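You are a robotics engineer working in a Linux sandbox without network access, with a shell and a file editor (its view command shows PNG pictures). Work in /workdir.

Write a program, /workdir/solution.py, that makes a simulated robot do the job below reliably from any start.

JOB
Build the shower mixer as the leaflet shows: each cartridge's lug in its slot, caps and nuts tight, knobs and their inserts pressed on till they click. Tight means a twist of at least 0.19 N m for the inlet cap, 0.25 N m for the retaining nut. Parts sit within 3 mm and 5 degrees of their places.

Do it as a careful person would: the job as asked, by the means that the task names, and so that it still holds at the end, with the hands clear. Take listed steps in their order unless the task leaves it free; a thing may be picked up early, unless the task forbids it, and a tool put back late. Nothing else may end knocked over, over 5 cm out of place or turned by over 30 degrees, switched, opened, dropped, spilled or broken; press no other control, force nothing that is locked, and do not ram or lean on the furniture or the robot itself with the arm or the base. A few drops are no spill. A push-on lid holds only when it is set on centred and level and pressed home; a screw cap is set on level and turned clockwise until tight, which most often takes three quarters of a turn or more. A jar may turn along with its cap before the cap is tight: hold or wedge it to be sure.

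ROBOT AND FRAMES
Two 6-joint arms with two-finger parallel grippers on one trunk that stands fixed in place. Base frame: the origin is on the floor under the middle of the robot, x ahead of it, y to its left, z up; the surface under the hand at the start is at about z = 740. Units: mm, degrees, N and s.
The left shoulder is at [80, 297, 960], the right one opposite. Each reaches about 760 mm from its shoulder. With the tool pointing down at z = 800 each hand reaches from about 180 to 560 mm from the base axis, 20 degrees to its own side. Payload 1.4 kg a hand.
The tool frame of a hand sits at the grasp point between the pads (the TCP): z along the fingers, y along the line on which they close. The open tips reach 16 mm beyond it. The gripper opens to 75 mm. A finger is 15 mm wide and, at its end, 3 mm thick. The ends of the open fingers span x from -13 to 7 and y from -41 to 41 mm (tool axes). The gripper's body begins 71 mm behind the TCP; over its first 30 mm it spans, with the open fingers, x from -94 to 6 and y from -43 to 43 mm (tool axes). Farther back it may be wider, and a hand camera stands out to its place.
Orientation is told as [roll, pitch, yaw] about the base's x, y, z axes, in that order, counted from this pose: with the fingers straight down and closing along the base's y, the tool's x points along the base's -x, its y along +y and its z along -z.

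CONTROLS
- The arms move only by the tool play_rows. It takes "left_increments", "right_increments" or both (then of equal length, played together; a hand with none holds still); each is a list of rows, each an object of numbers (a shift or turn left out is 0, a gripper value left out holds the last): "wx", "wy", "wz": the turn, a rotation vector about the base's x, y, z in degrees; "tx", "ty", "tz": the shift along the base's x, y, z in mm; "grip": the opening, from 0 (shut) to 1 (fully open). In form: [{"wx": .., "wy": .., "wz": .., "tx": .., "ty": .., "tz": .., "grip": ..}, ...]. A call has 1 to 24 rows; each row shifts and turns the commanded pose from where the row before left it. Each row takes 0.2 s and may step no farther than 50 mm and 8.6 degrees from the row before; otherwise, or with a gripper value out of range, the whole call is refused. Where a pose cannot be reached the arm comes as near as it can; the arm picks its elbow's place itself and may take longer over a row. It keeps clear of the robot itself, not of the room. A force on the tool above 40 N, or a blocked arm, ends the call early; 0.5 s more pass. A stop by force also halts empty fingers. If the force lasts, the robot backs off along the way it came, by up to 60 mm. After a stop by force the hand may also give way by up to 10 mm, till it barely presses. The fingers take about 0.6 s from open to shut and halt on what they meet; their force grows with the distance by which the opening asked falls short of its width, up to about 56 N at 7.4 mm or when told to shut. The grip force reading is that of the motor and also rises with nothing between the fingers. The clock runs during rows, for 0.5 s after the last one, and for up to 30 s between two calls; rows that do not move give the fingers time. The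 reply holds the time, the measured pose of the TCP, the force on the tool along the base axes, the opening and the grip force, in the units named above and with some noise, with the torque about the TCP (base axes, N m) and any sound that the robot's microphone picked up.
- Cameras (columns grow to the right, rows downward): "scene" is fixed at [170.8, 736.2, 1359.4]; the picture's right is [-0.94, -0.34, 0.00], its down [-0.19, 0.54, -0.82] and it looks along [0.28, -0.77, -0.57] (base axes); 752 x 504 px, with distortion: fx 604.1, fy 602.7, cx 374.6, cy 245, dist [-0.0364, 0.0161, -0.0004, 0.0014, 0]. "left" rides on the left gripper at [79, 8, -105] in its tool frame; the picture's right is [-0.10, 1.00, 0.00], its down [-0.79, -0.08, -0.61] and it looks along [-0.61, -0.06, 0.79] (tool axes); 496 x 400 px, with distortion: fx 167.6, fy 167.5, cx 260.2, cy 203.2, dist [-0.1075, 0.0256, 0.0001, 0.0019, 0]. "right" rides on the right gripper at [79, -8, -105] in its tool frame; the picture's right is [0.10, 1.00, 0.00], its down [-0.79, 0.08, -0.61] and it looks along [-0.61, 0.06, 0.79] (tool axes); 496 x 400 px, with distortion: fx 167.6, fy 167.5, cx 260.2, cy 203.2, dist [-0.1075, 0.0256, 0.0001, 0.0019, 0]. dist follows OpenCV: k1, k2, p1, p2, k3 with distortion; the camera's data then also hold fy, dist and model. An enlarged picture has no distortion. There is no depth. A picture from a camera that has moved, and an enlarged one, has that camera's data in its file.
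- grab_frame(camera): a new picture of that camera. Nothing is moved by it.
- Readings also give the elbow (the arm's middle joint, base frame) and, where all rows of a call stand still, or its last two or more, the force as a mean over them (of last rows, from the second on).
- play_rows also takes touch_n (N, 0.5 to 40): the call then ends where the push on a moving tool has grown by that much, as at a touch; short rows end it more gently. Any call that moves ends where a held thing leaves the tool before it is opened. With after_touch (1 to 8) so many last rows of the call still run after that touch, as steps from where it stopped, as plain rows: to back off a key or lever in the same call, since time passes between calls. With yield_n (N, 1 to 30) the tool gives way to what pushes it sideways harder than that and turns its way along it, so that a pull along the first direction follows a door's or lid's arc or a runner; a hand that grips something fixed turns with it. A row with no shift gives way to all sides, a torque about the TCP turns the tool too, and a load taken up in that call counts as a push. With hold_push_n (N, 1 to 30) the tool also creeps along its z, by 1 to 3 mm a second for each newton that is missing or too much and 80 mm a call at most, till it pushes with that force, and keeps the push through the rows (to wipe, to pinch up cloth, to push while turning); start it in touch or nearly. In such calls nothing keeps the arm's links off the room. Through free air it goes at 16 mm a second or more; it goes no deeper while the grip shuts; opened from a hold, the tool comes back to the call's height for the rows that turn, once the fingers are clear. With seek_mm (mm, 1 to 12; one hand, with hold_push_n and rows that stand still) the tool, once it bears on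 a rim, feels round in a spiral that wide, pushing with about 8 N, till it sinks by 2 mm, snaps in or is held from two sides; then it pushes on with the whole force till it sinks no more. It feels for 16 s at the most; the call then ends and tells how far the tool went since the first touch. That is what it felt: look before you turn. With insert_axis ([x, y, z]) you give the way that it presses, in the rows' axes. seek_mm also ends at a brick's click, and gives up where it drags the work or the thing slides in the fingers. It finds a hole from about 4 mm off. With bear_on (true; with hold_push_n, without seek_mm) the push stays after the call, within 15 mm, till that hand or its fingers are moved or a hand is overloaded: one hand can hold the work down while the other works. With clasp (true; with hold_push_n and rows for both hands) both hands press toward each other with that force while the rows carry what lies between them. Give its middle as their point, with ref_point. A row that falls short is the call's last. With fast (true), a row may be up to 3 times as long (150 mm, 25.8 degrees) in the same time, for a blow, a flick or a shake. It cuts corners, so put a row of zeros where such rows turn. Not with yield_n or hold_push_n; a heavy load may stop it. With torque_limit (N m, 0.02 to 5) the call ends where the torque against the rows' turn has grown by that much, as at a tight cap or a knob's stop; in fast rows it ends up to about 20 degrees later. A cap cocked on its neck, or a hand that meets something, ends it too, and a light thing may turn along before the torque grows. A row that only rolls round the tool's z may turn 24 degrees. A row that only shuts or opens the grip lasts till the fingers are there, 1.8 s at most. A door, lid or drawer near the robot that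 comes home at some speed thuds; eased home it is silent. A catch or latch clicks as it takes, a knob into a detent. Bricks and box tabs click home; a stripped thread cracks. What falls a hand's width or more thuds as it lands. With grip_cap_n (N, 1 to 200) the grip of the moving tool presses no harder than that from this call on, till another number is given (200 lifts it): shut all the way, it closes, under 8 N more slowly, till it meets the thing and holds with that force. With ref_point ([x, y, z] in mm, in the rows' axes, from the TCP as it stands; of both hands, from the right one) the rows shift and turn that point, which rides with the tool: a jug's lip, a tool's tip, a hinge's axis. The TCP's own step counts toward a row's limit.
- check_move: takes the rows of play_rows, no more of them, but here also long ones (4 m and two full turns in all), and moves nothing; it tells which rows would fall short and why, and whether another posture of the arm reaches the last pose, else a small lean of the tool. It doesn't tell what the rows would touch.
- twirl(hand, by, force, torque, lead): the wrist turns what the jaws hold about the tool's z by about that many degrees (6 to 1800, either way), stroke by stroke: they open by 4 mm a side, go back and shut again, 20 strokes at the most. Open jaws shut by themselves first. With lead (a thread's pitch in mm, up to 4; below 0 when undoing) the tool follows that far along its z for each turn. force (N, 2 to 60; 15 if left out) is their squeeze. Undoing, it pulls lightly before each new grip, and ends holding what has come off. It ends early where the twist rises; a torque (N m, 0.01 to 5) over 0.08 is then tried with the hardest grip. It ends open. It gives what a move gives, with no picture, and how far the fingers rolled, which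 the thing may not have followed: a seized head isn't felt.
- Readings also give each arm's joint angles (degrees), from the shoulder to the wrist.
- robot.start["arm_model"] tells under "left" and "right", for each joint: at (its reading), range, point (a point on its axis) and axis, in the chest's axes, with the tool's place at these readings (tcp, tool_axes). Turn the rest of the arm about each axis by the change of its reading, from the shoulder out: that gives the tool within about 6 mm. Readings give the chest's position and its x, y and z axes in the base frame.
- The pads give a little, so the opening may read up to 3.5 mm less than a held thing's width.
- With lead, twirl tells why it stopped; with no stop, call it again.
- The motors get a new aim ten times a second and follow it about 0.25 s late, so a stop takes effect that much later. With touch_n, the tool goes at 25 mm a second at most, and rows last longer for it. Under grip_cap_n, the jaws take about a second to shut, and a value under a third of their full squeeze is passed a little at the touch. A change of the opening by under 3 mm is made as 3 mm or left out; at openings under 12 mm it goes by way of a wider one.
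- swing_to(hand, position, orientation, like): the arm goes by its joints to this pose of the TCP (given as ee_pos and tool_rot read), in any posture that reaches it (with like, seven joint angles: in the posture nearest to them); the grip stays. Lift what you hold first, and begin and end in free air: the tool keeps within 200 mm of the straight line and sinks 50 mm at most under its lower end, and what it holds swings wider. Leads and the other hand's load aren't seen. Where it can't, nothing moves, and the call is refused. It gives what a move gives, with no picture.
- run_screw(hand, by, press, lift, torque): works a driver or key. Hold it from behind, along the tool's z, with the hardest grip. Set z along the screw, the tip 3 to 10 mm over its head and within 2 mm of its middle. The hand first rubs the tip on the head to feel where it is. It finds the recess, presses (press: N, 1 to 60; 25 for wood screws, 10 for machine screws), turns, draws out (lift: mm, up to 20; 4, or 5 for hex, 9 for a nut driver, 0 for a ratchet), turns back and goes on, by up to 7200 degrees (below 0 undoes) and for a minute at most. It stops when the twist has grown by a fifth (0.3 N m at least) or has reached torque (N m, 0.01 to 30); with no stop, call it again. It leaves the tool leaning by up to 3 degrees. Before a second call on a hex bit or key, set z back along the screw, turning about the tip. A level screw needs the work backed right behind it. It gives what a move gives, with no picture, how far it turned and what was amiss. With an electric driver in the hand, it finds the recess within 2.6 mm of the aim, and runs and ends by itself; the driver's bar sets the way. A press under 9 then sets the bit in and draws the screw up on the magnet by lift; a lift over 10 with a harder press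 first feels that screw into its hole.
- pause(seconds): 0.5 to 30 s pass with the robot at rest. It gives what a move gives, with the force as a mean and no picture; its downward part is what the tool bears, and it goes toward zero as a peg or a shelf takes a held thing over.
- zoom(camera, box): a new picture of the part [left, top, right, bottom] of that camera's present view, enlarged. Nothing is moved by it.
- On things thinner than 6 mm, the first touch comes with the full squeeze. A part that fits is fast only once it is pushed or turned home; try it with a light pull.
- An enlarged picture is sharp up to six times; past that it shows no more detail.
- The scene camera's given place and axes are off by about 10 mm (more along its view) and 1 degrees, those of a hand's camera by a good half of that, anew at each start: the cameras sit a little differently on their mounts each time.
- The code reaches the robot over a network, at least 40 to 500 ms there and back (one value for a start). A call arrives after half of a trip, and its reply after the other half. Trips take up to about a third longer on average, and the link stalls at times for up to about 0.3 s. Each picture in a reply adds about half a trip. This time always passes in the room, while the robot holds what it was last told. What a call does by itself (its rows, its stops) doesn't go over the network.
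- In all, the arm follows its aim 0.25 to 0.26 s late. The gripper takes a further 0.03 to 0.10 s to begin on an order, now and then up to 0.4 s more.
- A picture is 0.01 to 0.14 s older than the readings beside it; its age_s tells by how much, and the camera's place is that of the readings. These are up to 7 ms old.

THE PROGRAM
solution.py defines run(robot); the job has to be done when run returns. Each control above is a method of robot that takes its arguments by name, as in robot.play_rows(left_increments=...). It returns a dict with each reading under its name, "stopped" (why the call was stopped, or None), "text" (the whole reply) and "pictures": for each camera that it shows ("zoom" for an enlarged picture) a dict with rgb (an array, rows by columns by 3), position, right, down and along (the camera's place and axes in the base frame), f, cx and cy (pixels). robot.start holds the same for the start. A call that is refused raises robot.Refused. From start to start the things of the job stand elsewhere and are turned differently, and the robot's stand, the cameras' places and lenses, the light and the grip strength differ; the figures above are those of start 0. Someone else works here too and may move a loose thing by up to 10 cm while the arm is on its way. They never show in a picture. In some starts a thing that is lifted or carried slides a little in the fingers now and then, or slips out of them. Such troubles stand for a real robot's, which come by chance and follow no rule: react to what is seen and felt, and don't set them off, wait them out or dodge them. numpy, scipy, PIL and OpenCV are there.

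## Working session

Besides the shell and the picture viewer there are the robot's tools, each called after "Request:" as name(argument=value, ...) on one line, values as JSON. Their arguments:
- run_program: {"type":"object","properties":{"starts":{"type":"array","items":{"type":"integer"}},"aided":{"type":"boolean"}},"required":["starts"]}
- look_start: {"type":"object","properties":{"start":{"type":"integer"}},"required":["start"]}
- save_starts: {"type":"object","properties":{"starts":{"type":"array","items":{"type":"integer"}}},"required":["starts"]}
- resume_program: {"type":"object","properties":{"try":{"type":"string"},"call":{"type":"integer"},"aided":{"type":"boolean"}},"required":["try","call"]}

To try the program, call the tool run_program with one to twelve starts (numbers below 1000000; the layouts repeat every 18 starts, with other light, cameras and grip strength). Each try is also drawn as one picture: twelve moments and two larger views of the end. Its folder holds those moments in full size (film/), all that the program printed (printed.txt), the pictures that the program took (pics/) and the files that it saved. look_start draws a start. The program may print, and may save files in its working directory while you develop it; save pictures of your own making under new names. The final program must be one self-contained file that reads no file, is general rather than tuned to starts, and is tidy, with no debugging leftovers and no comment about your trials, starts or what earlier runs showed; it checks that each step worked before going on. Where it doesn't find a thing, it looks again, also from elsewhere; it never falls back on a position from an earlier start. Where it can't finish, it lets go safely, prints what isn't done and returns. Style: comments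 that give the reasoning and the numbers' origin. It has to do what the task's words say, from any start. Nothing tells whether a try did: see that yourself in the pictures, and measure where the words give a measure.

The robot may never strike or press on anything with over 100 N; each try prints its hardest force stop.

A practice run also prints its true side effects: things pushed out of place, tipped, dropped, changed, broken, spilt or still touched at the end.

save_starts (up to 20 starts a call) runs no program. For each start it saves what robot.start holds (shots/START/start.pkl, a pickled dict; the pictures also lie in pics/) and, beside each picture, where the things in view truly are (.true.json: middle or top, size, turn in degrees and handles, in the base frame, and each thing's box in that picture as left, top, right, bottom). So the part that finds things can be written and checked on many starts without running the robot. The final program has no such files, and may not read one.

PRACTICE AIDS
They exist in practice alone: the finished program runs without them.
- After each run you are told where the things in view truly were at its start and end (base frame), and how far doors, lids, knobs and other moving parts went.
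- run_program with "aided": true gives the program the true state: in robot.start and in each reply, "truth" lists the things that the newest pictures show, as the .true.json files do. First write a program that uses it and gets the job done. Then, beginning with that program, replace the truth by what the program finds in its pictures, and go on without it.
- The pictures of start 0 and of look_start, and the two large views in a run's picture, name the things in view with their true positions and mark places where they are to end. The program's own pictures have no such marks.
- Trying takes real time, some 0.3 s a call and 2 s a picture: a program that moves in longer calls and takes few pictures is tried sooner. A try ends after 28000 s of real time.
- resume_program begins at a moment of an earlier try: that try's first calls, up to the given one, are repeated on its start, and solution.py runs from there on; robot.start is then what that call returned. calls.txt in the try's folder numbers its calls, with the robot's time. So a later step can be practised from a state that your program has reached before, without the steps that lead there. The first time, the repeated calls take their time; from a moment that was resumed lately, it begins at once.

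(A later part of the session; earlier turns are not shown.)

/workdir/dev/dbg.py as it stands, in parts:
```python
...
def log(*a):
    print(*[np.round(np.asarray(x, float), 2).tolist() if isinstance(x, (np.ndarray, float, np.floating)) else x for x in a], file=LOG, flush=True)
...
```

View /workdir/tmp/m.png

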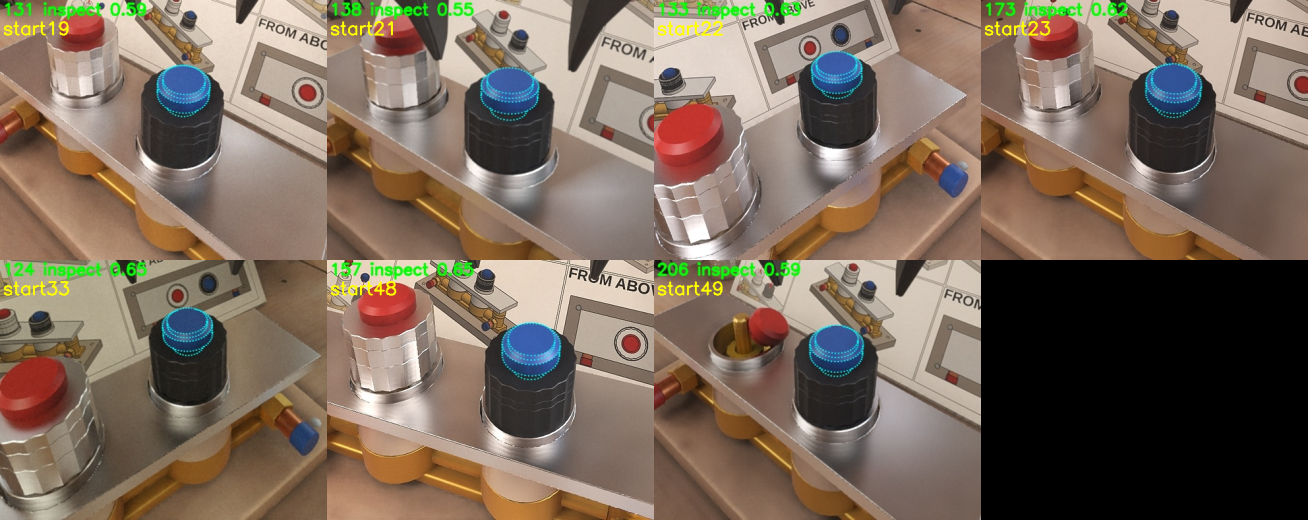

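```bash
cd /workdir; cat > dev/st.sh <<'EOF'
#!/bin/bash
# st.sh RUN step [filter]
awk "/=== STEP $2 /,/=== STEP $(($2+1)) /" runs/$1/log.txt | grep -a -v -E "${3:-^ +\[s|   steered| hold| fix| see | hover|STOP|TEXT| swept| down| shut}" | sed 's/ T $//' | cut -c1-${W:-140}; echo
EOF
chmod +x dev/st.sh; dev/st.sh 071_start49 14 '   steered| fix| see |STOP|TEXT| swept| down| shut' | awk '/\[s/{printf "%s", $1; next} {print}' | head -90
```

```text
=== STEP 14 temperature knob call 1154 time 1901.0 cpu 95.13
PICK temperature knob [133.31, 277.61, 0.0] left 41 8.72 -23.53 2.24
[s114][s115] hold 0.65 0.65 [0.51, 0.05, -1.19, -0.03, 0.03, 0.02] 40.9
 hold 0.61 0.61 [0.26, -0.16, -0.2, -0.01, 0.03, 0.01] 40.9
[s116] host 0.73 [5.49, -3.03, 1.35, 0.86, 1.7, 0.0] [7.72, 33.19, 106.72]
 hold 0.58 0.58 [-0.06, -0.08, 0.15, -0.01, 0.02, 0.01] 40.9
[s117] hover [1.51, -0.45, 0.0] 4.43 0.47
 hold 0.61 0.61 [-0.05, 0.08, 0.09, -0.01, 0.02, 0.01] 40.9
[s118] hover [0.11, 0.33, 0.0] 3.65 0.72
 hold 0.6 0.6 [0.09, -0.09, -0.1, -0.0, 0.02, 0.0] 40.9
[s119] hover [0.88, 0.43, 0.0] 5.52 0.52
 hold 0.6 0.6 [-0.01, 0.06, 0.03, -0.0, 0.02, 0.0] 40.9
[s120] hover [0.71, 0.38, 0.0] 5.38 0.58
 SET temperature knob 0 [5.77, 0.99, 2.46] beyond 4.48 [-2.8, 2.2, 3.3] 0.16
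 WIG [6.64, 1.65, 3.54] beyond 5.81 [-2.5, 2.0, 1.9] 0.41
 hold 0.6 0.6 [0.02, 0.12, -0.08, -0.01, 0.04, 0.01] 40.9
[s121] hover [-0.28, 0.95, 0.0] 5.99 0.7
 hold 0.59 0.59 [-0.01, -0.16, -0.04, -0.0, 0.03, 0.0] 40.9
[s122] hover [1.12, -0.03, 0.0] 6.9 0.43
 hold 0.59 0.59 [-0.06, 0.07, 0.12, -0.01, 0.02, 0.01] 40.9
[s123] hover [1.24, -0.29, 0.0] 6.86 0.35
 hold 0.6 0.6 [0.01, 0.04, 0.01, -0.01, 0.03, 0.01] 40.9
[s124] hover [0.06, 0.04, 0.0] 6.34 0.51
 SET temperature knob 0 [6.35, -0.02, 2.52] beyond 4.73 [-3.0, 0.6, 2.0] 0.38
 hold 0.59 0.59 [-0.01, -0.03, -0.07, -0.01, 0.05, 0.01] 40.9
[s125] hover [0.81, -1.01, 0.0] 5.13 0.71
 hold 0.62 0.62 [0.25, -0.0, -0.28, -0.01, 0.04, 0.01] 40.9
[s126] hover [0.19, 0.11, 0.0] 4.96 0.94
 SET temperature knob 0.8 [6.33, 0.68, 2.47] beyond 4.71 [-0.4, 0.2, 0.8] 0.46
 hold 0.57 0.57 [-0.13, -0.07, 0.06, 0.0, 0.05, -0.0] 40.9
[s127] hover [1.23, -0.77, 0.0] 5.34 0.27
 hold 0.5 0.5 [0.76, -2.4, -0.93, 0.03, 0.04, -0.02] 40.9
[s128] hover [-1.41, -2.06, 0.0] 5.07 0.45
 hold 0.6 0.6 [-0.75, 2.38, 0.92, -0.01, 0.05, 0.01] 40.9
[s129] hover [2.98, 2.11, 0.0] 5.92 1.08
 hold 0.59 0.59 [-0.0, 0.09, 0.03, -0.0, 0.04, 0.0] 40.9
[s130] hover [1.69, 0.07, 0.0] 5.46 0.55
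 SET temperature knob -0.8 [8.81, -0.37, 2.64] beyond 5.68 [-2.1, 1.5, 2.3] 0.92
 hold 0.57 0.57 [-0.24, 0.11, 0.29, -0.02, 0.06, 0.01] 40.9
[s131] hover [1.03, -1.4, 0.0] 4.02 0.62
 hold 0.59 0.59 [0.14, -0.09, -0.23, -0.0, 0.06, 0.0] 40.9
[s132] hover [0.71, -1.16, 0.0] 4.32 0.6
 hold 0.6 0.6 [0.12, -0.04, -0.11, -0.01, 0.06, 0.01] 40.9
[s133] hover [0.52, -0.39, 0.0] 4.47 0.87
 SET temperature knob 1.6 [7.96, 1.38, 2.66] beyond 5.35 [-0.8, 0.6, 1.8] 1.23
 hold 0.54 0.54 [-0.1, 0.07, 0.08, -0.0, 0.06, 0.0] 40.9
[s134] hover [1.54, -0.26, 0.0] 5.25 0.17
 hold 0.57 0.57 [-0.08, -0.03, 0.05, 0.0, 0.06, -0.0] 40.9
[s135] hover [0.63, 0.4, 0.0] 4.38 0.5
 hold 0.56 0.56 [0.14, -0.06, -0.2, 0.0, 0.06, -0.0] 40.9
[s136] hover [0.06, 0.18, 0.0] 4.65 0.45
 SET temperature knob -1.6 [5.21, -1.83, 2.43] beyond 4.16 [-2.3, 1.2, 2.2] 0.53
 WIG [5.42, -2.21, 3.45] beyond 5.19 [0.1, 0.2, 0.9] 0.7
TROUBLE the temperature knob would not go into its place
 hold 0.6 0.64 [0.26, 0.27, -0.41, 1.96, 1.22, 2.5] 40.9
[s137] put 1.82 1.32 [-0.3, -0.5, 1.1]
 inspect 0.25 [-0.67, 2.1, 2.25] 7.82
[s138] inspect 0.23 [-1.19, -0.99, 3.11] 2.06
[s139]PICK temperature knob [133.36, 275.93, 0.0] left 41 15.56 -23.55 2.4
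[s140][s141] hold 0.64 0.64 [-0.2, -0.18, -1.47, -0.03, 0.03, 0.03] 40.9
 hold 0.6 0.6 [0.19, 0.07, -0.1, -0.01, 0.01, 0.01] 40.9
[s142] host 0.61 [-0.14, 0.16, 0.0, -0.25, -0.34, -0.0] [7.11, 33.7, 106.75]
 hold 0.59 0.59 [0.07, -0.11, -0.05, -0.0, 0.0, 0.0] 40.9
[s143] hover [0.4, 0.37, 0.0] 4.7 0.41
 hold 0.57 0.57 [0.23, -0.01, -0.3, -0.0, -0.0, 0.0] 40.9
[s144] hover [1.26, -0.69, 0.0] 5.67 0.31
 hold 0.59 0.59 [-0.27, -0.02, 0.34, -0.0, 0.0, 0.0] 40.9
[s145] hover [0.19, -0.31, 0.0] 4.33 0.23
 SET temperature knob 0 [6.47, 0.17, 2.76] beyond 4.88 [-3.0, 1.1, 2.5] 1.09
 hold 0.6 0.6 [-0.02, -0.12, -0.06, -0.0, 0.04, 0.0] 40.9
[s146] hover [0.39, -1.35, 0.0] 2.34 0.32
 hold 0.58 0.58 [0.19, 0.13, -0.2, -0.0, 0.04, 0.0] 40.9
[s147] hover [0.72, 0.74, 0.0] 3.79 0.65
 hold 0.58 0.58 [-0.22, 0.17, 0.25, -0.01, 0.04, 0.01] 40.9
[s148] hover [0.62, 0.61, 0.0] 4.22 0.79
 hold 0.57 0.57 [0.02, -0.07, -0.01, -0.0, 0.04, 0.0] 40.9
[s149] hover [0.76, 0.22, 0.0] 4.37 0.76
 SET temperature knob 0 [8.15, 0.46, 2.62] beyond 5.36 [-0.4, 0.8, 2.8] 1.04
 hold 0.59 0.59 [0.05, -0.12, -0.12, -0.0, 0.06, 0.0] 40.9
[s150] hover [-0.06, -1.27, 0.0] 3.46 1.04
 hold 0.58 0.58 [-0.13, -0.07, 0.16, 0.01, 0.06, -0.01] 40.9
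[s151] hover [0.88, -1.97, 0.0] 3.05 0.48
 hold 0.56 0.56 [0.18, 0.15, -0.26, 0.0, 0.05, -0.0] 40.9
[s152] hover [1.08, 0.45, 0.0] 7.24 0.78
 SET temperature knob 0.8 [7.02, -0.27, 2.53] beyond 4.85 [-2.6, 0.2, 2.2] 0.9
 hold 0.56 0.56 [-0.3, -0.07, 0.32, 0.02, 0.07, -0.01] 40.9
[s153] hover [2.63, -0.77, 0.0] 4.11 0.83
 hold 0.59 0.59 [0.19, -0.04, -0.23, 0.01, 0.08, -0.01] 40.9
[s154] hover [1.06, -0.25, 0.0] 3.62 1.15
 hold 0.55 0.55 [0.01, -0.1, -0.03, 0.02, 0.08, -0.02] 40.9
```

```bash
cd /workdir; dev/st.sh 071_start23 6; dev/st.sh 071_start48 10 | head -40; dev/st.sh 071_start23 0 | head -30
```

```text
=== STEP 6 thermostatic cartridge call 648 time 1125.7 cpu 73.06
SHIFT retaining nut 0 [42.81, 160.41, 0.0] left 38 0 -64.54 -34.33 4.6 [-165.0, 120.0, 0.0] beyond 0
  gone? red knob insert 0.0 [44.35, 255.15, 0.0]
  gone? red knob insert 0.0 [44.35, 255.15, 0.0]
  gone? red knob insert 0.0 [44.35, 255.15, 0.0]
  seen anew red knob insert 0 0.56 [-28.45, 237.4, 0.0] -0.0
MOVED
PICK thermostatic cartridge [-87.35, 107.63, 0.0] right 35 38.39 27.6 0.48
 SET thermostatic cartridge 0 [0.71, 0.24, -8.36] beyond -6.0 [-1.1, -1.3, -0.2] 0.86
 WIG [1.2, 0.2, -8.15] beyond -5.52 [-1.2, -1.0, -0.2] 0.84
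 push 6 [1.47, 0.38, 54.06] [-2.0, -0.5, -1.0] False 9.1
 push 8 [1.69, 0.27, 53.63] [-0.9, 0.0, -1.4] False 9.1
 push 10 [1.69, 0.57, 53.32] [-1.1, -0.3, 0.8] False 9.1
 push 12 [1.39, 0.43, 50.45] [-2.1, -0.1, -1.1] False 9.1
 inspect 0.72 [1.47, 1.42, 21.88] 1.98
TURN right 41 77.74 -22.26
 lug 176.09 0.8 [0.16, 36.91, 49.48] 48.35
 lug 178.92 0.78 [0.28, 37.22, 49.21] 48.34
 push 22 [-0.56, -1.04, 25.31] [-2.3, -1.0, 0.8] False 9.1
 lug 178.72 0.86 [2.43, 38.19, 27.39] 25.37
 inspect 0.72 [4.01, 2.66, 1.79] 6.28
TURN right 38 77.8 -22.2
 lug 177.74 0.87 [2.93, 37.52, 27.58] 26.72
 inspect 0.68 [4.32, 2.69, 2.07] 6.85
TURN right 38 77.83 -22.17
 lug 177.8 0.86 [2.33, 37.84, 27.44] 28.02
 inspect 0.72 [4.11, 2.36, 1.28] 5.89
TURN right 38 77.86 -22.14
 lug 177.39 0.88 [2.89, 37.6, 27.5] 28.15
 inspect 0.72 [3.95, 2.78, 2.02] 6.57
TURN right 38 77.94 -22.06
 lug 177.35 0.88 [2.31, 37.47, 27.48] 27.55
 inspect 0.7 [3.51, 2.64, 2.39] 6.41
GIVE UP thermostatic cartridge
=== STEP 7 diverter cartridge call 802 time 1359.6 cpu 88.39

=== STEP 10 temperature stop ring call 851 time 1391.1 cpu 74.25
PICK temperature stop ring [132.68, 289.45, 0.0] left 50 6.44 -37.89 10.4
 host 0.27 [-0.03, 0.59, -0.56, 0.19, -0.04, 0.0] [-2.2, 36.55, 106.6]
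 SET temperature stop ring 0 [4.17, 0.59, 4.35] beyond 4.95 [-0.6, -0.1, 1.0] 1.33
 SET temperature stop ring 0 [0.91, 0.72, 2.28] beyond 2.41 [-2.9, 2.9, 4.8] 0.09
 WIG [1.96, 1.72, 2.24] beyond 2.55 [-3.4, 2.9, 0.4] 0.08
 SET temperature stop ring 0.8 [5.21, 0.72, 4.03] beyond 4.84 [-1.6, 1.9, 1.5] 0.68
 SET temperature stop ring -0.8 [5.53, -0.21, 4.07] beyond 4.89 [0.2, 1.6, 1.2] 1.06
 SET temperature stop ring 1.6 [1.32, 1.01, 1.7] beyond 1.89 [-3.0, 3.2, 3.2] 0.76
 WIG [1.38, 2.07, 1.85] beyond 2.05 [-1.9, 1.1, 1.9] 0.86
 SET temperature stop ring -1.6 [5.16, -2.37, 4.26] beyond 5.01 [-1.0, 0.1, 1.1] 1.58
TROUBLE the temperature stop ring would not go into its place
 put -1.44 0.55 [-0.8, 0.2, 0.4]
 inspect 0.0 [-0.14, -1.07, 0.43] 3.56
 inspect 0.0 [-0.83, 3.18, 5.47] 27.12
CLEAR temperature stop ring [127.83, 283.6, 0.0]
SHIFT trim sleeve 0 [7.8, 228.59, 0.0] left 30 0 -22.86 -39.42 0.28 [-195.0, 180.0, 0.0] beyond 0
 put 1.81 0.39 [-0.6, 1.3, 4.8]
PICK temperature stop ring [127.83, 283.6, 0.0] left 50 5.37 -38.28 8.16
 host 0.26 [0.13, -1.05, -0.59, -1.42, -0.21, -0.0] [-2.27, 37.16, 106.58]
 SET temperature stop ring 0 [6.08, -1.61, 4.45] beyond 5.31 [-2.6, 1.2, 1.5] 1.9
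 SET temperature stop ring 0 [4.46, -0.57, 4.34] beyond 4.99 [-1.4, 0.7, 2.0] 1.24
 SET temperature stop ring 0.8 [0.25, 1.08, 2.01] beyond 2.02 [-2.4, 2.5, 0.3] 0.76
 WIG [0.77, 2.98, 2.01] beyond 2.12 [0.7, -0.5, 2.4] 0.6
 SET temperature stop ring -0.8 [-2.42, 2.24, -7.64] beyond -7.95 [-1.6, 0.3, -0.6] 0.22
 WIG [-1.82, 4.0, -10.92] beyond -11.07 [0.7, -1.3, 0.3] 0.3
 lowered [-2.12, 38.76, 71.77] [0.1, 0.1, -0.5]
 inspect 0.67 [-0.28, 0.1, 0.45] 1.43
=== STEP 11 trim sleeve call 1157 time 1788.2 cpu 100.31

=== STEP 0 check valve call 49 time 65.5 cpu 27.39
PICK check valve [-59.08, 255.33, 0.0] left 30 -12.12 -26.66 0.8
  gone? check valve 0.17 [-22.48, 183.21, 0.0]
 SET check valve 0 [0.43, 0.82, -2.51] beyond -1.83 [-2.2, 1.8, 3.6] 1.01
 WIG [0.04, -0.48, -2.15] beyond -1.76 [-1.3, 1.0, 2.6] 1.15
 dropped 21.3
 depth 0.18 [0.0, 94.0, 27.5]
=== STEP 1 check valve call 94 time 153.5 cpu 30.43
```

```bash
cd /workdir; wc -l src/*.py; cp -r src old/src_071; cat src/07_skills.py
```

```text
   143 src/01_geometry.py
   335 src/02_vision.py
   173 src/03_models.py
   408 src/04_hand.py
   223 src/05_survey.py
   399 src/06_bench.py
   501 src/07_skills.py
   189 src/08_job.py
  2371 total
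# ---------------------------------------------------------------------------------------------
# Handling the parts.
# ---------------------------------------------------------------------------------------------

class Moved(Trouble):
    """A loose part is not where it was."""

    def __init__(self):
        super().__init__("a part was not where it had been seen")
        log('MOVED')  #D


class Step:
    """A part's place on the mixer, as heights of its foot on the axis at y.

    At `rim` it first meets its place, at `caught` it has surely gone in, at `seat` it is home.
    `host` is the kind of part that it goes on, where that can stand a little off the axis.
    """

    def __init__(self, kind, y, rim, caught, seat, host=None, twist=None):
        self.kind, self.y, self.rim, self.caught, self.seat = kind, y, rim, caught, seat
        self.host, self.twist = host, twist

    def at(self, z):
        return np.array([0.0, self.y, z])


STEM_TOP = 106.3
# The leaflet's steps in its order. The heights follow from the parts' measures.
STEPS = [Step(VALVE, y, INLET_TOP, 53, 26) for y in (INLET_Y, -INLET_Y)]
STEPS += [Step(FILTER, y, INLET_TOP, 53, 41) for y in (INLET_Y, -INLET_Y)]
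STEPS += [Step(CAP, y, INLET_TOP, 55, 49.3, twist=0.19) for y in (INLET_Y, -INLET_Y)]
STEPS += [Step(THERMOSTAT, SEAT_Y, SEAT_TOP, 62, 26.3), Step(DIVERTER, -SEAT_Y, SEAT_TOP, 62, 38)]
STEPS += [Step(NUT, y, SEAT_TOP, 63, 57.4, twist=0.25) for y in (SEAT_Y, -SEAT_Y)]
STEPS += [Step(RING, SEAT_Y, STEM_TOP, 103, 70.3, THERMOSTAT)]
STEPS += [Step(SLEEVE, y, 70.1, 67, 48.5) for y in (SEAT_Y, -SEAT_Y)]
STEPS += [Step(PLATE, 0, 90.2, 88.5, 74.3, SLEEVE),
          Step(HEAT_KNOB, SEAT_Y, STEM_TOP, 105, 91, THERMOSTAT),
          Step(FLOW_KNOB, -SEAT_Y, STEM_TOP, 105, 91, DIVERTER),
          Step(RED_INSERT, SEAT_Y, 122.6, 121, 116, HEAT_KNOB),
          Step(BLUE_INSERT, -SEAT_Y, 117, 115.4, 110.4, FLOW_KNOB)]

# How far aside of where its place seems a part is aimed on each try.
AIMS = (0, 0, 0.8, -0.8, 1.6, -1.6)
ROUGHLY = (2, 2, 2.5)
SHORT, PRESS = 2.5, 5
SWEEP = [(out, 0, 0) for out in np.linspace(1.5, 9, 6)]
SWEEP += [(9 - 1.5 * k, 2.5 * np.sin(k * np.pi / 2), 0.8 * k) for k in range(1, 9)]
SWEEP += [(out, 0, 6.4) for out in (-1, 1, 3, 5)]
WIGGLE = [(r * np.cos(k * np.pi / 2), r * np.sin(k * np.pi / 2), 0)
          for k, r in enumerate(np.linspace(3, 0, 10))]
HOVER = 6           # the gap at which a part is lined up with its place
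PUSHES = (16, 22, 28, 33, 37)   # push fits take up to 25 N, the joints' friction up to 12 more
CLICKING = (HEAT_KNOB, FLOW_KNOB, RED_INSERT, BLUE_INSERT)
SLOT = 180          # the way that both slots face: toward the robot
LUG_TOP, LUG_HEIGHT = {THERMOSTAT: 37.0, DIVERTER: 25.5}, 6.3
LUG = corners_of((13, -2.5, 0), (16, 2.5, LUG_HEIGHT))
PITCH = 1.6         # of both threads: they sink 4.7 mm in three turns


class Fitter(Bench):

    # Taking hold and letting go.

    def zero_in(self, hand, part, doubt):
        """A close look at a loose part, which also tells the hand its height over the table.

        Where something hides the part from here, the hand goes by the things around it.
        """
        cover = self.obstacles([part])
        if part.kind is not PLATE and share_shown(hand.view_from(hand.tool), part, cover) < 0.6:
            around = part.pose.p + corners_of((-90, -70, 0), (20, 70, 60))
            picture = hand.look(around)
            fit = hand.sight(picture, cover, Pose(), around.mean(0), spread_of(0.7, 0.2))
            log(' see around', fit.support, fit.count, fit.twist)  #D
            snap(picture, [(cover, fit.pose)], 'around')  #D
            if fit.support > SURE:
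                hand.learn(fit)
            return True
        picture = hand.look(part.box(4 * doubt) if part.kind is not PLATE else
                            part.pose(corners_of((-40, -75, 0), (40, 75, 9))))
        fit = hand.sight(picture, part.kind.shape, part.pose, part.pose.p,
                         doubt_of(part.kind, doubt, 0.1), 3, cover)
        log(' see', part.kind.name, fit.support, fit.twist)  #D
        snap(picture, [(part.kind.shape, fit.pose)], 'see %.2f' % fit.support)  #D
        if fit.support < SURE:
            return False
        part.pose = on_foot(hand.learn(fit), part.pose.p[2])
        return True

    def pick(self, move):
        """Takes a loose part from the table, looking again at each stage of the way."""
        hand, part, kind = move.hand, move.part, move.part.kind
        turn = move.first - (0 if kind.round else yaw_of(part.pose))

        def grasp(gap=0.0):
            yaw = turn + (0 if kind.round else yaw_of(part.pose))
            return grasp_pose(part.pose.p + gap * EZ, kind.hold, yaw, move.lean, move.beyond)

        hand.open(kind.opening)
        view = self.vantage(hand, part, move.first)
        self.travel(hand, view)
        if not self.review(hand, part.pose.p):
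            raise Moved()
        self.travel(hand, hand.within_reach(grasp(kind.height - kind.hold + 25)))
        found = self.zero_in(hand, part, 5)
        if found:
            hand.go(grasp(10))
            found = self.zero_in(hand, part, 2)
        if found:
            hand.steer(grasp(5), ROUGHLY)
            hand.steer(grasp())
            log(' down', grasp().twist_to(hand.tool), hand.force)  #D
            standing = part.pose if kind.tilt else upright(part.pose.p, yaw_of(grasp()))
            found = hand.shut(kind)
            log(' shut', hand.width, hand.reply[hand.side + '_gripper_force'])  #D
        self.loose.remove(part)
        if not found:
            hand.open(kind.opening)
            self.travel(hand, view)
            self.review(hand, part.pose.p)
            raise Moved()
        hand.load, hand.taken = part, hand.tool.R
        hand.held = hand.first_held = hand.tool.inverse() @ standing
        hand.held.p[1] = 0      # the fingers centre it
        self.rise(hand, 35)
        self.check_hold(hand)

    def check_hold(self, hand, picture=None):
        """Measures anew how the part sits in the fingers, since it may have slid or swung."""
        kind = hand.load.kind
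        if not -5 < hand.width - kind.width < 3:
            raise Trouble(f"the {kind.name} has slipped out of the fingers")
        picture = picture or hand.look(Part(kind, hand.load_pose).box(8))
        tool, pivot = hand.tool, hand.load_pose(kind.hold * EZ)
        turn = np.kron(np.eye(2), tool.R)

        def fit_from(swing, spread, tries):
            pose = hand.load_pose.moved(np.r_[0, 0, 0, swing * tool.R[:, 1]], pivot)
            return Fit([picture], kind.shape, pose, turn @ spread @ turn.T, pivot,
                       self.mixer()).search(tries).refine()

        # The pads let it move only in their plane. A change has to fit clearly better than none.
        fit = fit_from(0, spread_of((1, 0.5, 1), 0.05), 1)
        first = fit.support  #D
        for swing in (0, -20, 20, -40, 40):
            if swing == 0 or fit.support < SURE + 0.1:
                other = fit_from(swing, spread_of((4, 0.6, 4), (2, 8, 2)), 5)
                if other.support > fit.support + (0.1 if swing else 0.04):
                    fit = other
        log(' hold', first, fit.support, turn.T @ hand.load_pose.twist_to(fit.pose), hand.width)  #D
        if fit.support != first: snap(picture, [(kind.shape, fit.pose)], 'SLID')  #D
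        if fit.support > SURE - 0.1:
            hand.held = tool.inverse() @ fit.pose

    def let_go(self, hand, kind, top):
        """Opens, and rises till the fingertips are over the height `top`."""
        if hand.width < 5:      # shut tips may have sunk into a bore, where opening wedges them
            self.rise(hand, 16)
        hand.open(kind.opening)
        hand.load = None
        self.rise(hand, max(0, top + 28 - hand.tool.p[2]))

    def put_down(self, hand, spot, axes):
        """Sets what is held on the table, with the tool's axes as given."""
        part = hand.load

        def over(gap):
            return resting_pose(hand.held(part.kind.hull), spot + gap * EZ, axes)

        self.travel(hand, over(25))
        self.check_hold(hand)
        if hand.swung > 8:
            spot, axes = self.plan_levelling(hand, spot, axes)
            log(' LEVEL', hand.swung, spot)  #D
            self.travel(hand, over(25))
        hand.steer(over(14), ROUGHLY)
        hand.slide(over(-2), step=2.5, rest=1)
        pose = hand.load_pose
        log(' put', pose(part.kind.hull)[:, 2].min(), tilt_of(pose), hand.force)  #D
        self.let_go(hand, part.kind, pose(part.kind.hull)[:, 2].max())
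        if tilt_of(pose) < 20:
            part.pose = on_foot(pose)
            self.loose.append(part)
        else:       # it was tipped, and has come to rest in its own way
            self.travel(hand, self.vantage(hand, Part(part.kind, Pose(spot)), hand.heading(spot)))
            self.review(hand, spot)

    def shift(self, move, spot):
        log('SHIFT', move.part.kind.name, move.part.kind.tilt, move.part.pose.p, move.hand.side, move.lean, move.turn, move.first, move.last, move.strain, spot, 'beyond', move.beyond)  #D
        self.pick(move)
        self.put_down(move.hand, spot, tool_axes(move.last, move.lean + move.turn))

    def fetch(self, step):
        """Gets a part for this step into a hand that can put it on. Gives the move.

        Where no one hand reaches both ends, or only awkwardly, the part is set down between the
        arms first. Where another part stands in the way of the hand, that is moved.
        """
        goal = Pose(step.at(step.rim))
        for _ in range(16):
            if step.kind in self.missing():     # even with a twin at hand: it may be in the way
                self.look_for(step.kind)
            parts = [part for part in self.loose if part.kind.proper is step.kind]
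            # Of two alike, the one further to that side is taken.
            part = max(parts, key=lambda part: part.pose.p[1] * np.sign(step.y))
            with suppress(Moved):
                if part.kind.tilt:
                    self.set_upright(part)
                    continue
                move = self.plan_move(part, goal)
                first_move, spot, strain = self.plan_shift(part, goal) if move.strain > 8 else (move,) + (np.inf,) * 2
                if strain + 4 < move.strain:
                    self.shift(first_move, spot)
                elif move.strain < np.inf:
                    log('PICK', part.kind.name, part.pose.p, move.hand.side, move.lean, move.first, move.last, move.strain)  #D
                    self.pick(move)
                    return move
                else:
                    self.clear_way(part)
        raise Hopeless(f"the {step.kind.name} could not be picked up")

    def set_upright(self, part):
        move, spot = self.plan_righting(part)
        if move.strain < np.inf:
            self.shift(move, spot)
        else:
            self.clear_way(part)

    def clear_way(self, part):
        """Moves aside a neighbour that keeps the hands from a part.

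        If none can be, the part may have been mistaken, and it is looked for anew.
        """
        log('CLEAR', part.kind.name, part.pose.p)  #D
        others = [other for other in self.loose if other is not part and not other.kind.tilt
                  and np.linalg.norm(other.pose.p - part.pose.p) < 160]
        others.sort(key=lambda other: (self.plan_move(part, part.pose, [other]).strain == np.inf,
                                       np.linalg.norm(other.pose.p - part.pose.p)))
        for other in others:
            move, spot, strain = self.plan_shift(other, away=part.pose.p)
            if strain < np.inf:
                return self.shift(move, spot)
        self.loose.remove(part)
        self.mistaken.append(part)

    def clear_behind(self):
        """Brings forward what stands behind the body, before the growing mixer walls it in."""
        for part in list(self.loose):
            x, y, _ = part.pose.p
            if part in self.loose and x > 40 and abs(y) < 175 and part.kind is not THERMOSTAT and not part.kind.tilt:
                move, spot, strain = self.plan_shift(part)
                try:
                    if strain < np.inf:
                        self.shift(move, spot)
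                except Trouble:     # it is looked for again when its turn comes
                    self.recover()

    def take_hold(self, hand, part, yaw, lean):
        """Grips a part that is on the mixer."""
        kind = part.kind
        hand.open(kind.opening)
        hand.held = grasp_pose(np.zeros(3), kind.hold, 0, lean).inverse()
        self.travel(hand, hand.carrying(part.pose.p + 18 * EZ, yaw))
        self.fix(hand, self.surroundings(part.pose.p, kind), shape_of([part], edges=False))
        hand.steer(hand.carrying(part.pose.p + 6 * EZ, yaw), ROUGHLY)
        hand.steer(hand.carrying(part.pose.p, yaw))
        if not hand.shut(kind):
            raise Trouble(f"the {kind.name} is not between the fingers")

    # Setting a part on its place.

    @staticmethod
    def surroundings(foot, kind):
        """What a picture has to hold: the part, and enough of the mixer to place the camera."""
        half, middle = (115, 0) if kind is PLATE else (48, foot[1] - 12 * np.sign(foot[1]))
        return corners_of((-30, middle - half, max(foot[2] - 55, 15)),
                          (25, middle + half, foot[2] + min(kind.height, 40)))

    @staticmethod
    def check_swing(hand):
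        """The hand has room to lean about ten degrees otherwise than was planned."""
        if hand.swung > 10:
            raise Trouble(f"the {hand.load.kind.name} has swung round in the fingers")

    def look_at_place(self, hand):
        """One picture tells both where the mixer is and how the part sits in the fingers."""
        part = Part(hand.load.kind, hand.load_pose)
        picture = self.fix(hand, self.surroundings(part.pose.p, part.kind), shape_of([part], edges=False))
        self.check_hold(hand, picture)
        self.check_swing(hand)
        snap(picture, [(self.mixer(), Pose()), (part.kind.shape, hand.load_pose)], 'place')  #D
        return picture

    def line_up(self, hand, foot, yaw):
        """Holds the part just over a point, where the shoulder's arc will lower it onto it."""
        for look in range(4):
            arc = hand.rates(hand.held.p)[1]
            before = hand.load_pose.p
            hand.steer(hand.carrying(foot + HOVER * arc / arc[2], yaw), (1.2, 0.35, 2), hand.held.p, arc)
            # After more than a small correction, the joints' play may hide a new error.
            if look and np.linalg.norm(hand.load_pose.p - before) < 1:
                break
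            self.look_at_place(hand)
            log(' hover', hand.load_pose.p - foot - arc / arc[2] * (hand.load_pose.p - foot)[2], hand.load_pose.p[2] - foot[2], tilt_of(hand.load_pose))  #D

    def centre_of(self, hand, step, picture):
        """The point on the table under the place's true middle. Stems lean and sleeves float."""
        hosts = [part for part in self.fitted if part.kind is step.host]
        cover = shape_of([Part(step.kind, hand.load_pose)] + [p for p in self.fitted if p not in hosts])
        for host in hosts:
            fit = Fit([picture], host.kind.shape, host.pose, spread_of((0.6, 0.6, 0.3), (0.8, 0.8, 0.1)),
                      host.pose.p, cover).search().refine()
            log(' host', fit.support, fit.twist, fit.pose(host.kind.height * EZ))  #D
            if fit.support > SURE:
                host.pose = fit.pose
        tops = [host.pose(host.kind.height * EZ) for host in hosts] or [step.at(0)]
        return np.mean(tops, axis=0) * (1, 1, 0)

    def set_on(self, hand, step, yaw):
        """Gets the part started in its place. Gives the point under its axis.

        A picture tells the part's direction from the camera far better than its distance. So the
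        part is set down short of its place and dragged over it. Where it has not dropped in, it
        ends well beyond, which a picture does tell.
        """
        entry = STEM_TOP if step.kind in (NUT, SLEEVE, PLATE) else step.rim
        self.check_swing(hand)
        self.travel(hand, hand.carrying(step.at(entry + 26), yaw))
        centre = self.centre_of(hand, step, self.look_at_place(hand))
        if step.kind is NUT:        # its hole clears the stem by under 4 mm
            self.line_up(hand, centre + entry * EZ, yaw)
            hand.slide(hand.carrying(centre + (step.rim + HOVER + 5) * EZ, yaw))
        inward = hand.inward(centre)
        for aside in AIMS:
            self.line_up(hand, centre + SHORT * inward + aside * np.cross(inward, EZ) + step.rim * EZ, yaw)
            hand.sweep(hand.held.p, hand.load_pose.p[2] - step.rim + PRESS, SWEEP)
            frame = np.c_[-inward, np.cross(inward, EZ), EZ]  #D
            log(' swept', (hand.load_pose.p - centre) @ frame, hand.lag, truth(step))  #D
            part = Part(step.kind, hand.load_pose)
            eye = self.fix(hand, self.surroundings(part.pose.p, step.kind), shape_of([part], edges=False)).camera.p
            beyond = unit(np.cross(hand.load_pose.p - eye, np.cross(inward, EZ)))
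            miss = hand.load_pose.p - centre - step.caught * EZ
            log(' SET', step.kind.name, aside, miss @ frame, 'beyond', miss @ beyond, hand.force, tilt_of(hand.load_pose), truth(step))  #D
            if miss @ beyond < 4.5:
                hand.sweep(hand.held.p, PRESS, WIGGLE)
                miss = hand.load_pose.p - centre - step.caught * EZ
                log(' WIG', miss @ frame, 'beyond', miss @ beyond, hand.force, tilt_of(hand.load_pose), peek(hand, step))  #D
                if miss @ beyond > 1 and step.kind in (VALVE, FILTER):
                    # They fit so closely that they can bind right at the mouth.
                    for turn in (30, 0):
                        self.swing(hand, centre + (step.rim - 10) * EZ,
                                   yaw + turn * self.free_way(hand, yaw), step=3)
                    miss = hand.load_pose.p - centre - step.caught * EZ
                    log(' TWIST', miss @ frame, 'beyond', miss @ beyond, hand.force, tilt_of(hand.load_pose), peek(hand, step))  #D
                if miss @ beyond < 1.5:
                    return centre
            self.rise(hand, HOVER + 6)
        raise Trouble(f"the {step.kind.name} would not go into its place")

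    def drop_in(self, hand, kind):
        """Lets a part fall down its bore. While it binds there, it is turned a little further."""
        foot = hand.load_pose.p + EZ
        way = self.free_way(hand, yaw_of(hand.tool))
        for turn in (2, 8, 8, 8, 8, 8, 8):
            self.swing(hand, foot, yaw_of(hand.tool) + way * turn, step=2, rest=1)
            hand.open(kind.width + 4)
            if not hand.shut(kind):
                log(' dropped', hand.width)  #D
                break
            log(' binds', hand.width)  #D

    def lower(self, hand, step, centre):
        """Takes a loosely fitting part as far down as the fingers can go with it."""
        hand.slide(hand.carrying(centre + (step.seat + 1) * EZ, yaw_of(hand.tool)), rest=1)
        log(' lowered', hand.load_pose.p, hand.force)  #D

    def press(self, hand, step, centre, depth, forces=PUSHES):
        """Pushes the part in the fingers ever harder till it clicks or is down to a depth."""
        yaw = yaw_of(hand.tool)
        for force in forces:
            z = hand.load_pose.p[2]
            heights = np.linspace(z, min(z, depth), max(4, int((z - depth) / 3)))
            hand.push([hand.carrying(centre + height * EZ, yaw) for height in heights], force, centre)
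            log(' push', force, hand.load_pose.p - centre, hand.force, hand.clicked, hand.width, truth(step))  #D
            if hand.clicked if step.kind in CLICKING else hand.load_pose.p[2] < depth + 2.5:
                break

    def touch(self, point, over, gap=0.0):
        """Sets the fingertips, `gap` apart, on a point, slowly from `over` it. Gives the hand."""
        hand = self.nearer_hand(point)
        poses = [Pose(point - axes @ TIP_EDGES[0], axes)
                 for axes in (tool_axes(hand.heading(point), lean) for lean in range(25, 47, 3))]
        pose = next((pose for pose in poses if hand.reaches(hand.angles_for(pose), 38)), poses[-1])
        hand.open(gap, grip_cap_n=10)
        self.travel(hand, pose.shifted((over + 12) * EZ))
        self.fix(hand, self.surroundings(point, CAP))
        hand.steer(pose.shifted(over * EZ), (0.8, 0.8, 2))
        hand.slide(pose.shifted(-2 * EZ), step=2)
        return hand

    # Turning.

    @staticmethod
    def free_way(hand, yaw):
        """Which way round the wrist has more room to turn from this yaw: 1 or -1."""
        return 1 if wrap(hand.heading(hand.tool.p) - yaw) > 0 else -1

    def swing(self, hand, foot, yaw, step=5.0, **options):
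        """Turns the hand about the upright through a foot. Gives why it stopped."""
        start = yaw_of(hand.tool)
        yaws = np.linspace(start, yaw, int(abs(yaw - start) / step) + 2)
        return hand.follow([hand.carrying(foot, yaw) for yaw in yaws], **options)

    def regrip(self, hand, kind, foot, yaw):
        hand.open(kind.opening)
        self.swing(hand, foot, yaw, step=7.5)
        if not hand.shut(kind):
            raise Trouble(f"the {kind.name} is not between the fingers")

    def tighten(self, step, part):
        """Screws a cap or nut down stroke by stroke. Tells whether it is tight.

        A stop a little over the twist asked for tells that the thread has bottomed. It counts
        only when a new grip, with twice that twist, hardly turns it further; or, where the
        fingers slip at so much, when the lesser twist twice fails to.
        """
        hand, lean, first, last = self.plan_turning(part)
        log('TURN', hand.side, lean, first, last)  #D
        part.pose = Pose(step.at(part.pose.p[2]))
        self.take_hold(hand, part, first, lean)
        z, turned, bottomed, balks, tight = part.pose.p[2], 0.0, False, 0, False
        while not tight and turned < 1800:
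            before = yaw_of(hand.tool)
            stopped = self.swing(hand, step.at(z - 1), last, step=3 if bottomed else 4.5, rest=2,
                                 torque_limit=step.twist * (2.1 if bottomed else 1.25))
            stroke = before - yaw_of(hand.tool)
            log('  stroke', stroke, turned + stroke, hand.load_pose.p, hand.torque, stopped and stopped[:30])  #D
            balked = bool(stopped) and stroke < 30
            balks += balked
            tight = balked and (bottomed or balks > 1)
            turned, bottomed = turned + max(stroke, 20), bool(stopped)
            z = max(step.seat, z - PITCH * stroke / 360)
            if not tight:
                self.regrip(hand, step.kind, step.at(z), first - 20 * bottomed)
        self.let_go(hand, step.kind, z + step.kind.height if step.kind is CAP else STEM_TOP)
        return tight

    def find_lug(self, hand, step, z):
        """Looks at a cartridge in its bore. Gives its foot's height and where its lug points."""
        part = Part(step.kind, Pose(step.at(z)))
        picture = self.fix(hand, self.surroundings(part.pose.p + 15 * EZ, step.kind),
                           shape_of([part], edges=False))
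        pose = Fit([picture], step.kind.shape, part.pose, spread_of((0.5, 0.5, 3), (1, 1, 0.1)),
                   step.at(SEAT_TOP), self.mixer()).search().refine().pose
        # Brass is up to 0.36 redder than the wood, the orange lug 0.5 or more.
        tints = picture.tints() - picture.wood
        orange = np.clip((tints[..., 0] - 0.3) / 0.15, 0, 1) * (tints[..., 1] > 0.25)
        lug = LUG + (LUG_TOP[step.kind] - LUG_HEIGHT) * EZ
        angles, shares = np.arange(-180, 180), []
        for angle in angles:
            corners = picture.pixels(pose(upright(np.zeros(3), angle)(lug)))
            outline = cv2.convexHull(np.int32(16 * corners))
            inside = cv2.fillConvexPoly(np.zeros(orange.shape, np.uint8), outline, 1, shift=4) > 0
            shares.append(orange[inside].sum() / (inside.sum() + 1))
        weights = np.maximum(np.array(shares) - max(shares) + 0.15, 0)
        x, y = weights @ np.c_[np.cos(np.radians(angles)), np.sin(np.radians(angles))]
        if max(shares) < 0.25:      # it is behind the cartridge
            x, y, _ = pose.p - picture.camera.p
        snap(picture, [(step.kind.shape, pose)], 'lug')  #D
        stash(picture, hand, 'lug', step=STEPS.index(step), truth=truth(step))  #D
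        log(' lug', np.degrees(np.arctan2(y, x)), max(shares), pose.p, hand.load_pose.p[2], truth(step))  #D
        return pose.p[2], np.degrees(np.arctan2(y, x))

    def seat_cartridge(self, step, part):
        """Turns a cartridge in its bore till the lug is over the slot, then pushes it home."""
        hand, lean, first, last = self.plan_turning(part)
        log('TURN', hand.side, lean, first, last)  #D
        z, forces = part.pose.p[2], iter(PUSHES[1:])
        part.pose = Pose(step.at(z))
        # The camera sees the lug best at yaw 0, and the arm pushes best straight ahead.
        best = np.clip(hand.heading(step.at(0)) / 2, last, first)
        self.take_hold(hand, part, best, lean)
        for _ in range(20):
            z, lug = self.find_lug(hand, step, z)
            turn, yaw = wrap(SLOT - lug), yaw_of(hand.tool)
            if z < step.seat + 3.2:
                break
            if abs(turn) < 2 or z < step.seat + LUG_HEIGHT - 1.3:
                force, before = next(forces, None), hand.load_pose.p[2]
                if force is None:
                    break
                self.press(hand, step, step.at(0), step.seat, [force])
                z = max(step.seat, z + hand.load_pose.p[2] - before)
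                continue
            z = max(z, step.seat + LUG_HEIGHT + 4)      # so as not to drag the lug over the rim
            if abs(yaw + turn - best) > 15 or not last <= yaw + turn <= first:
                yaw = np.clip(best - turn, last, first)
                self.regrip(hand, step.kind, step.at(z), yaw)
            self.swing(hand, step.at(z), np.clip(yaw + turn, last, first), step=4, rest=1)
        self.let_go(hand, step.kind, STEM_TOP + 10)
```

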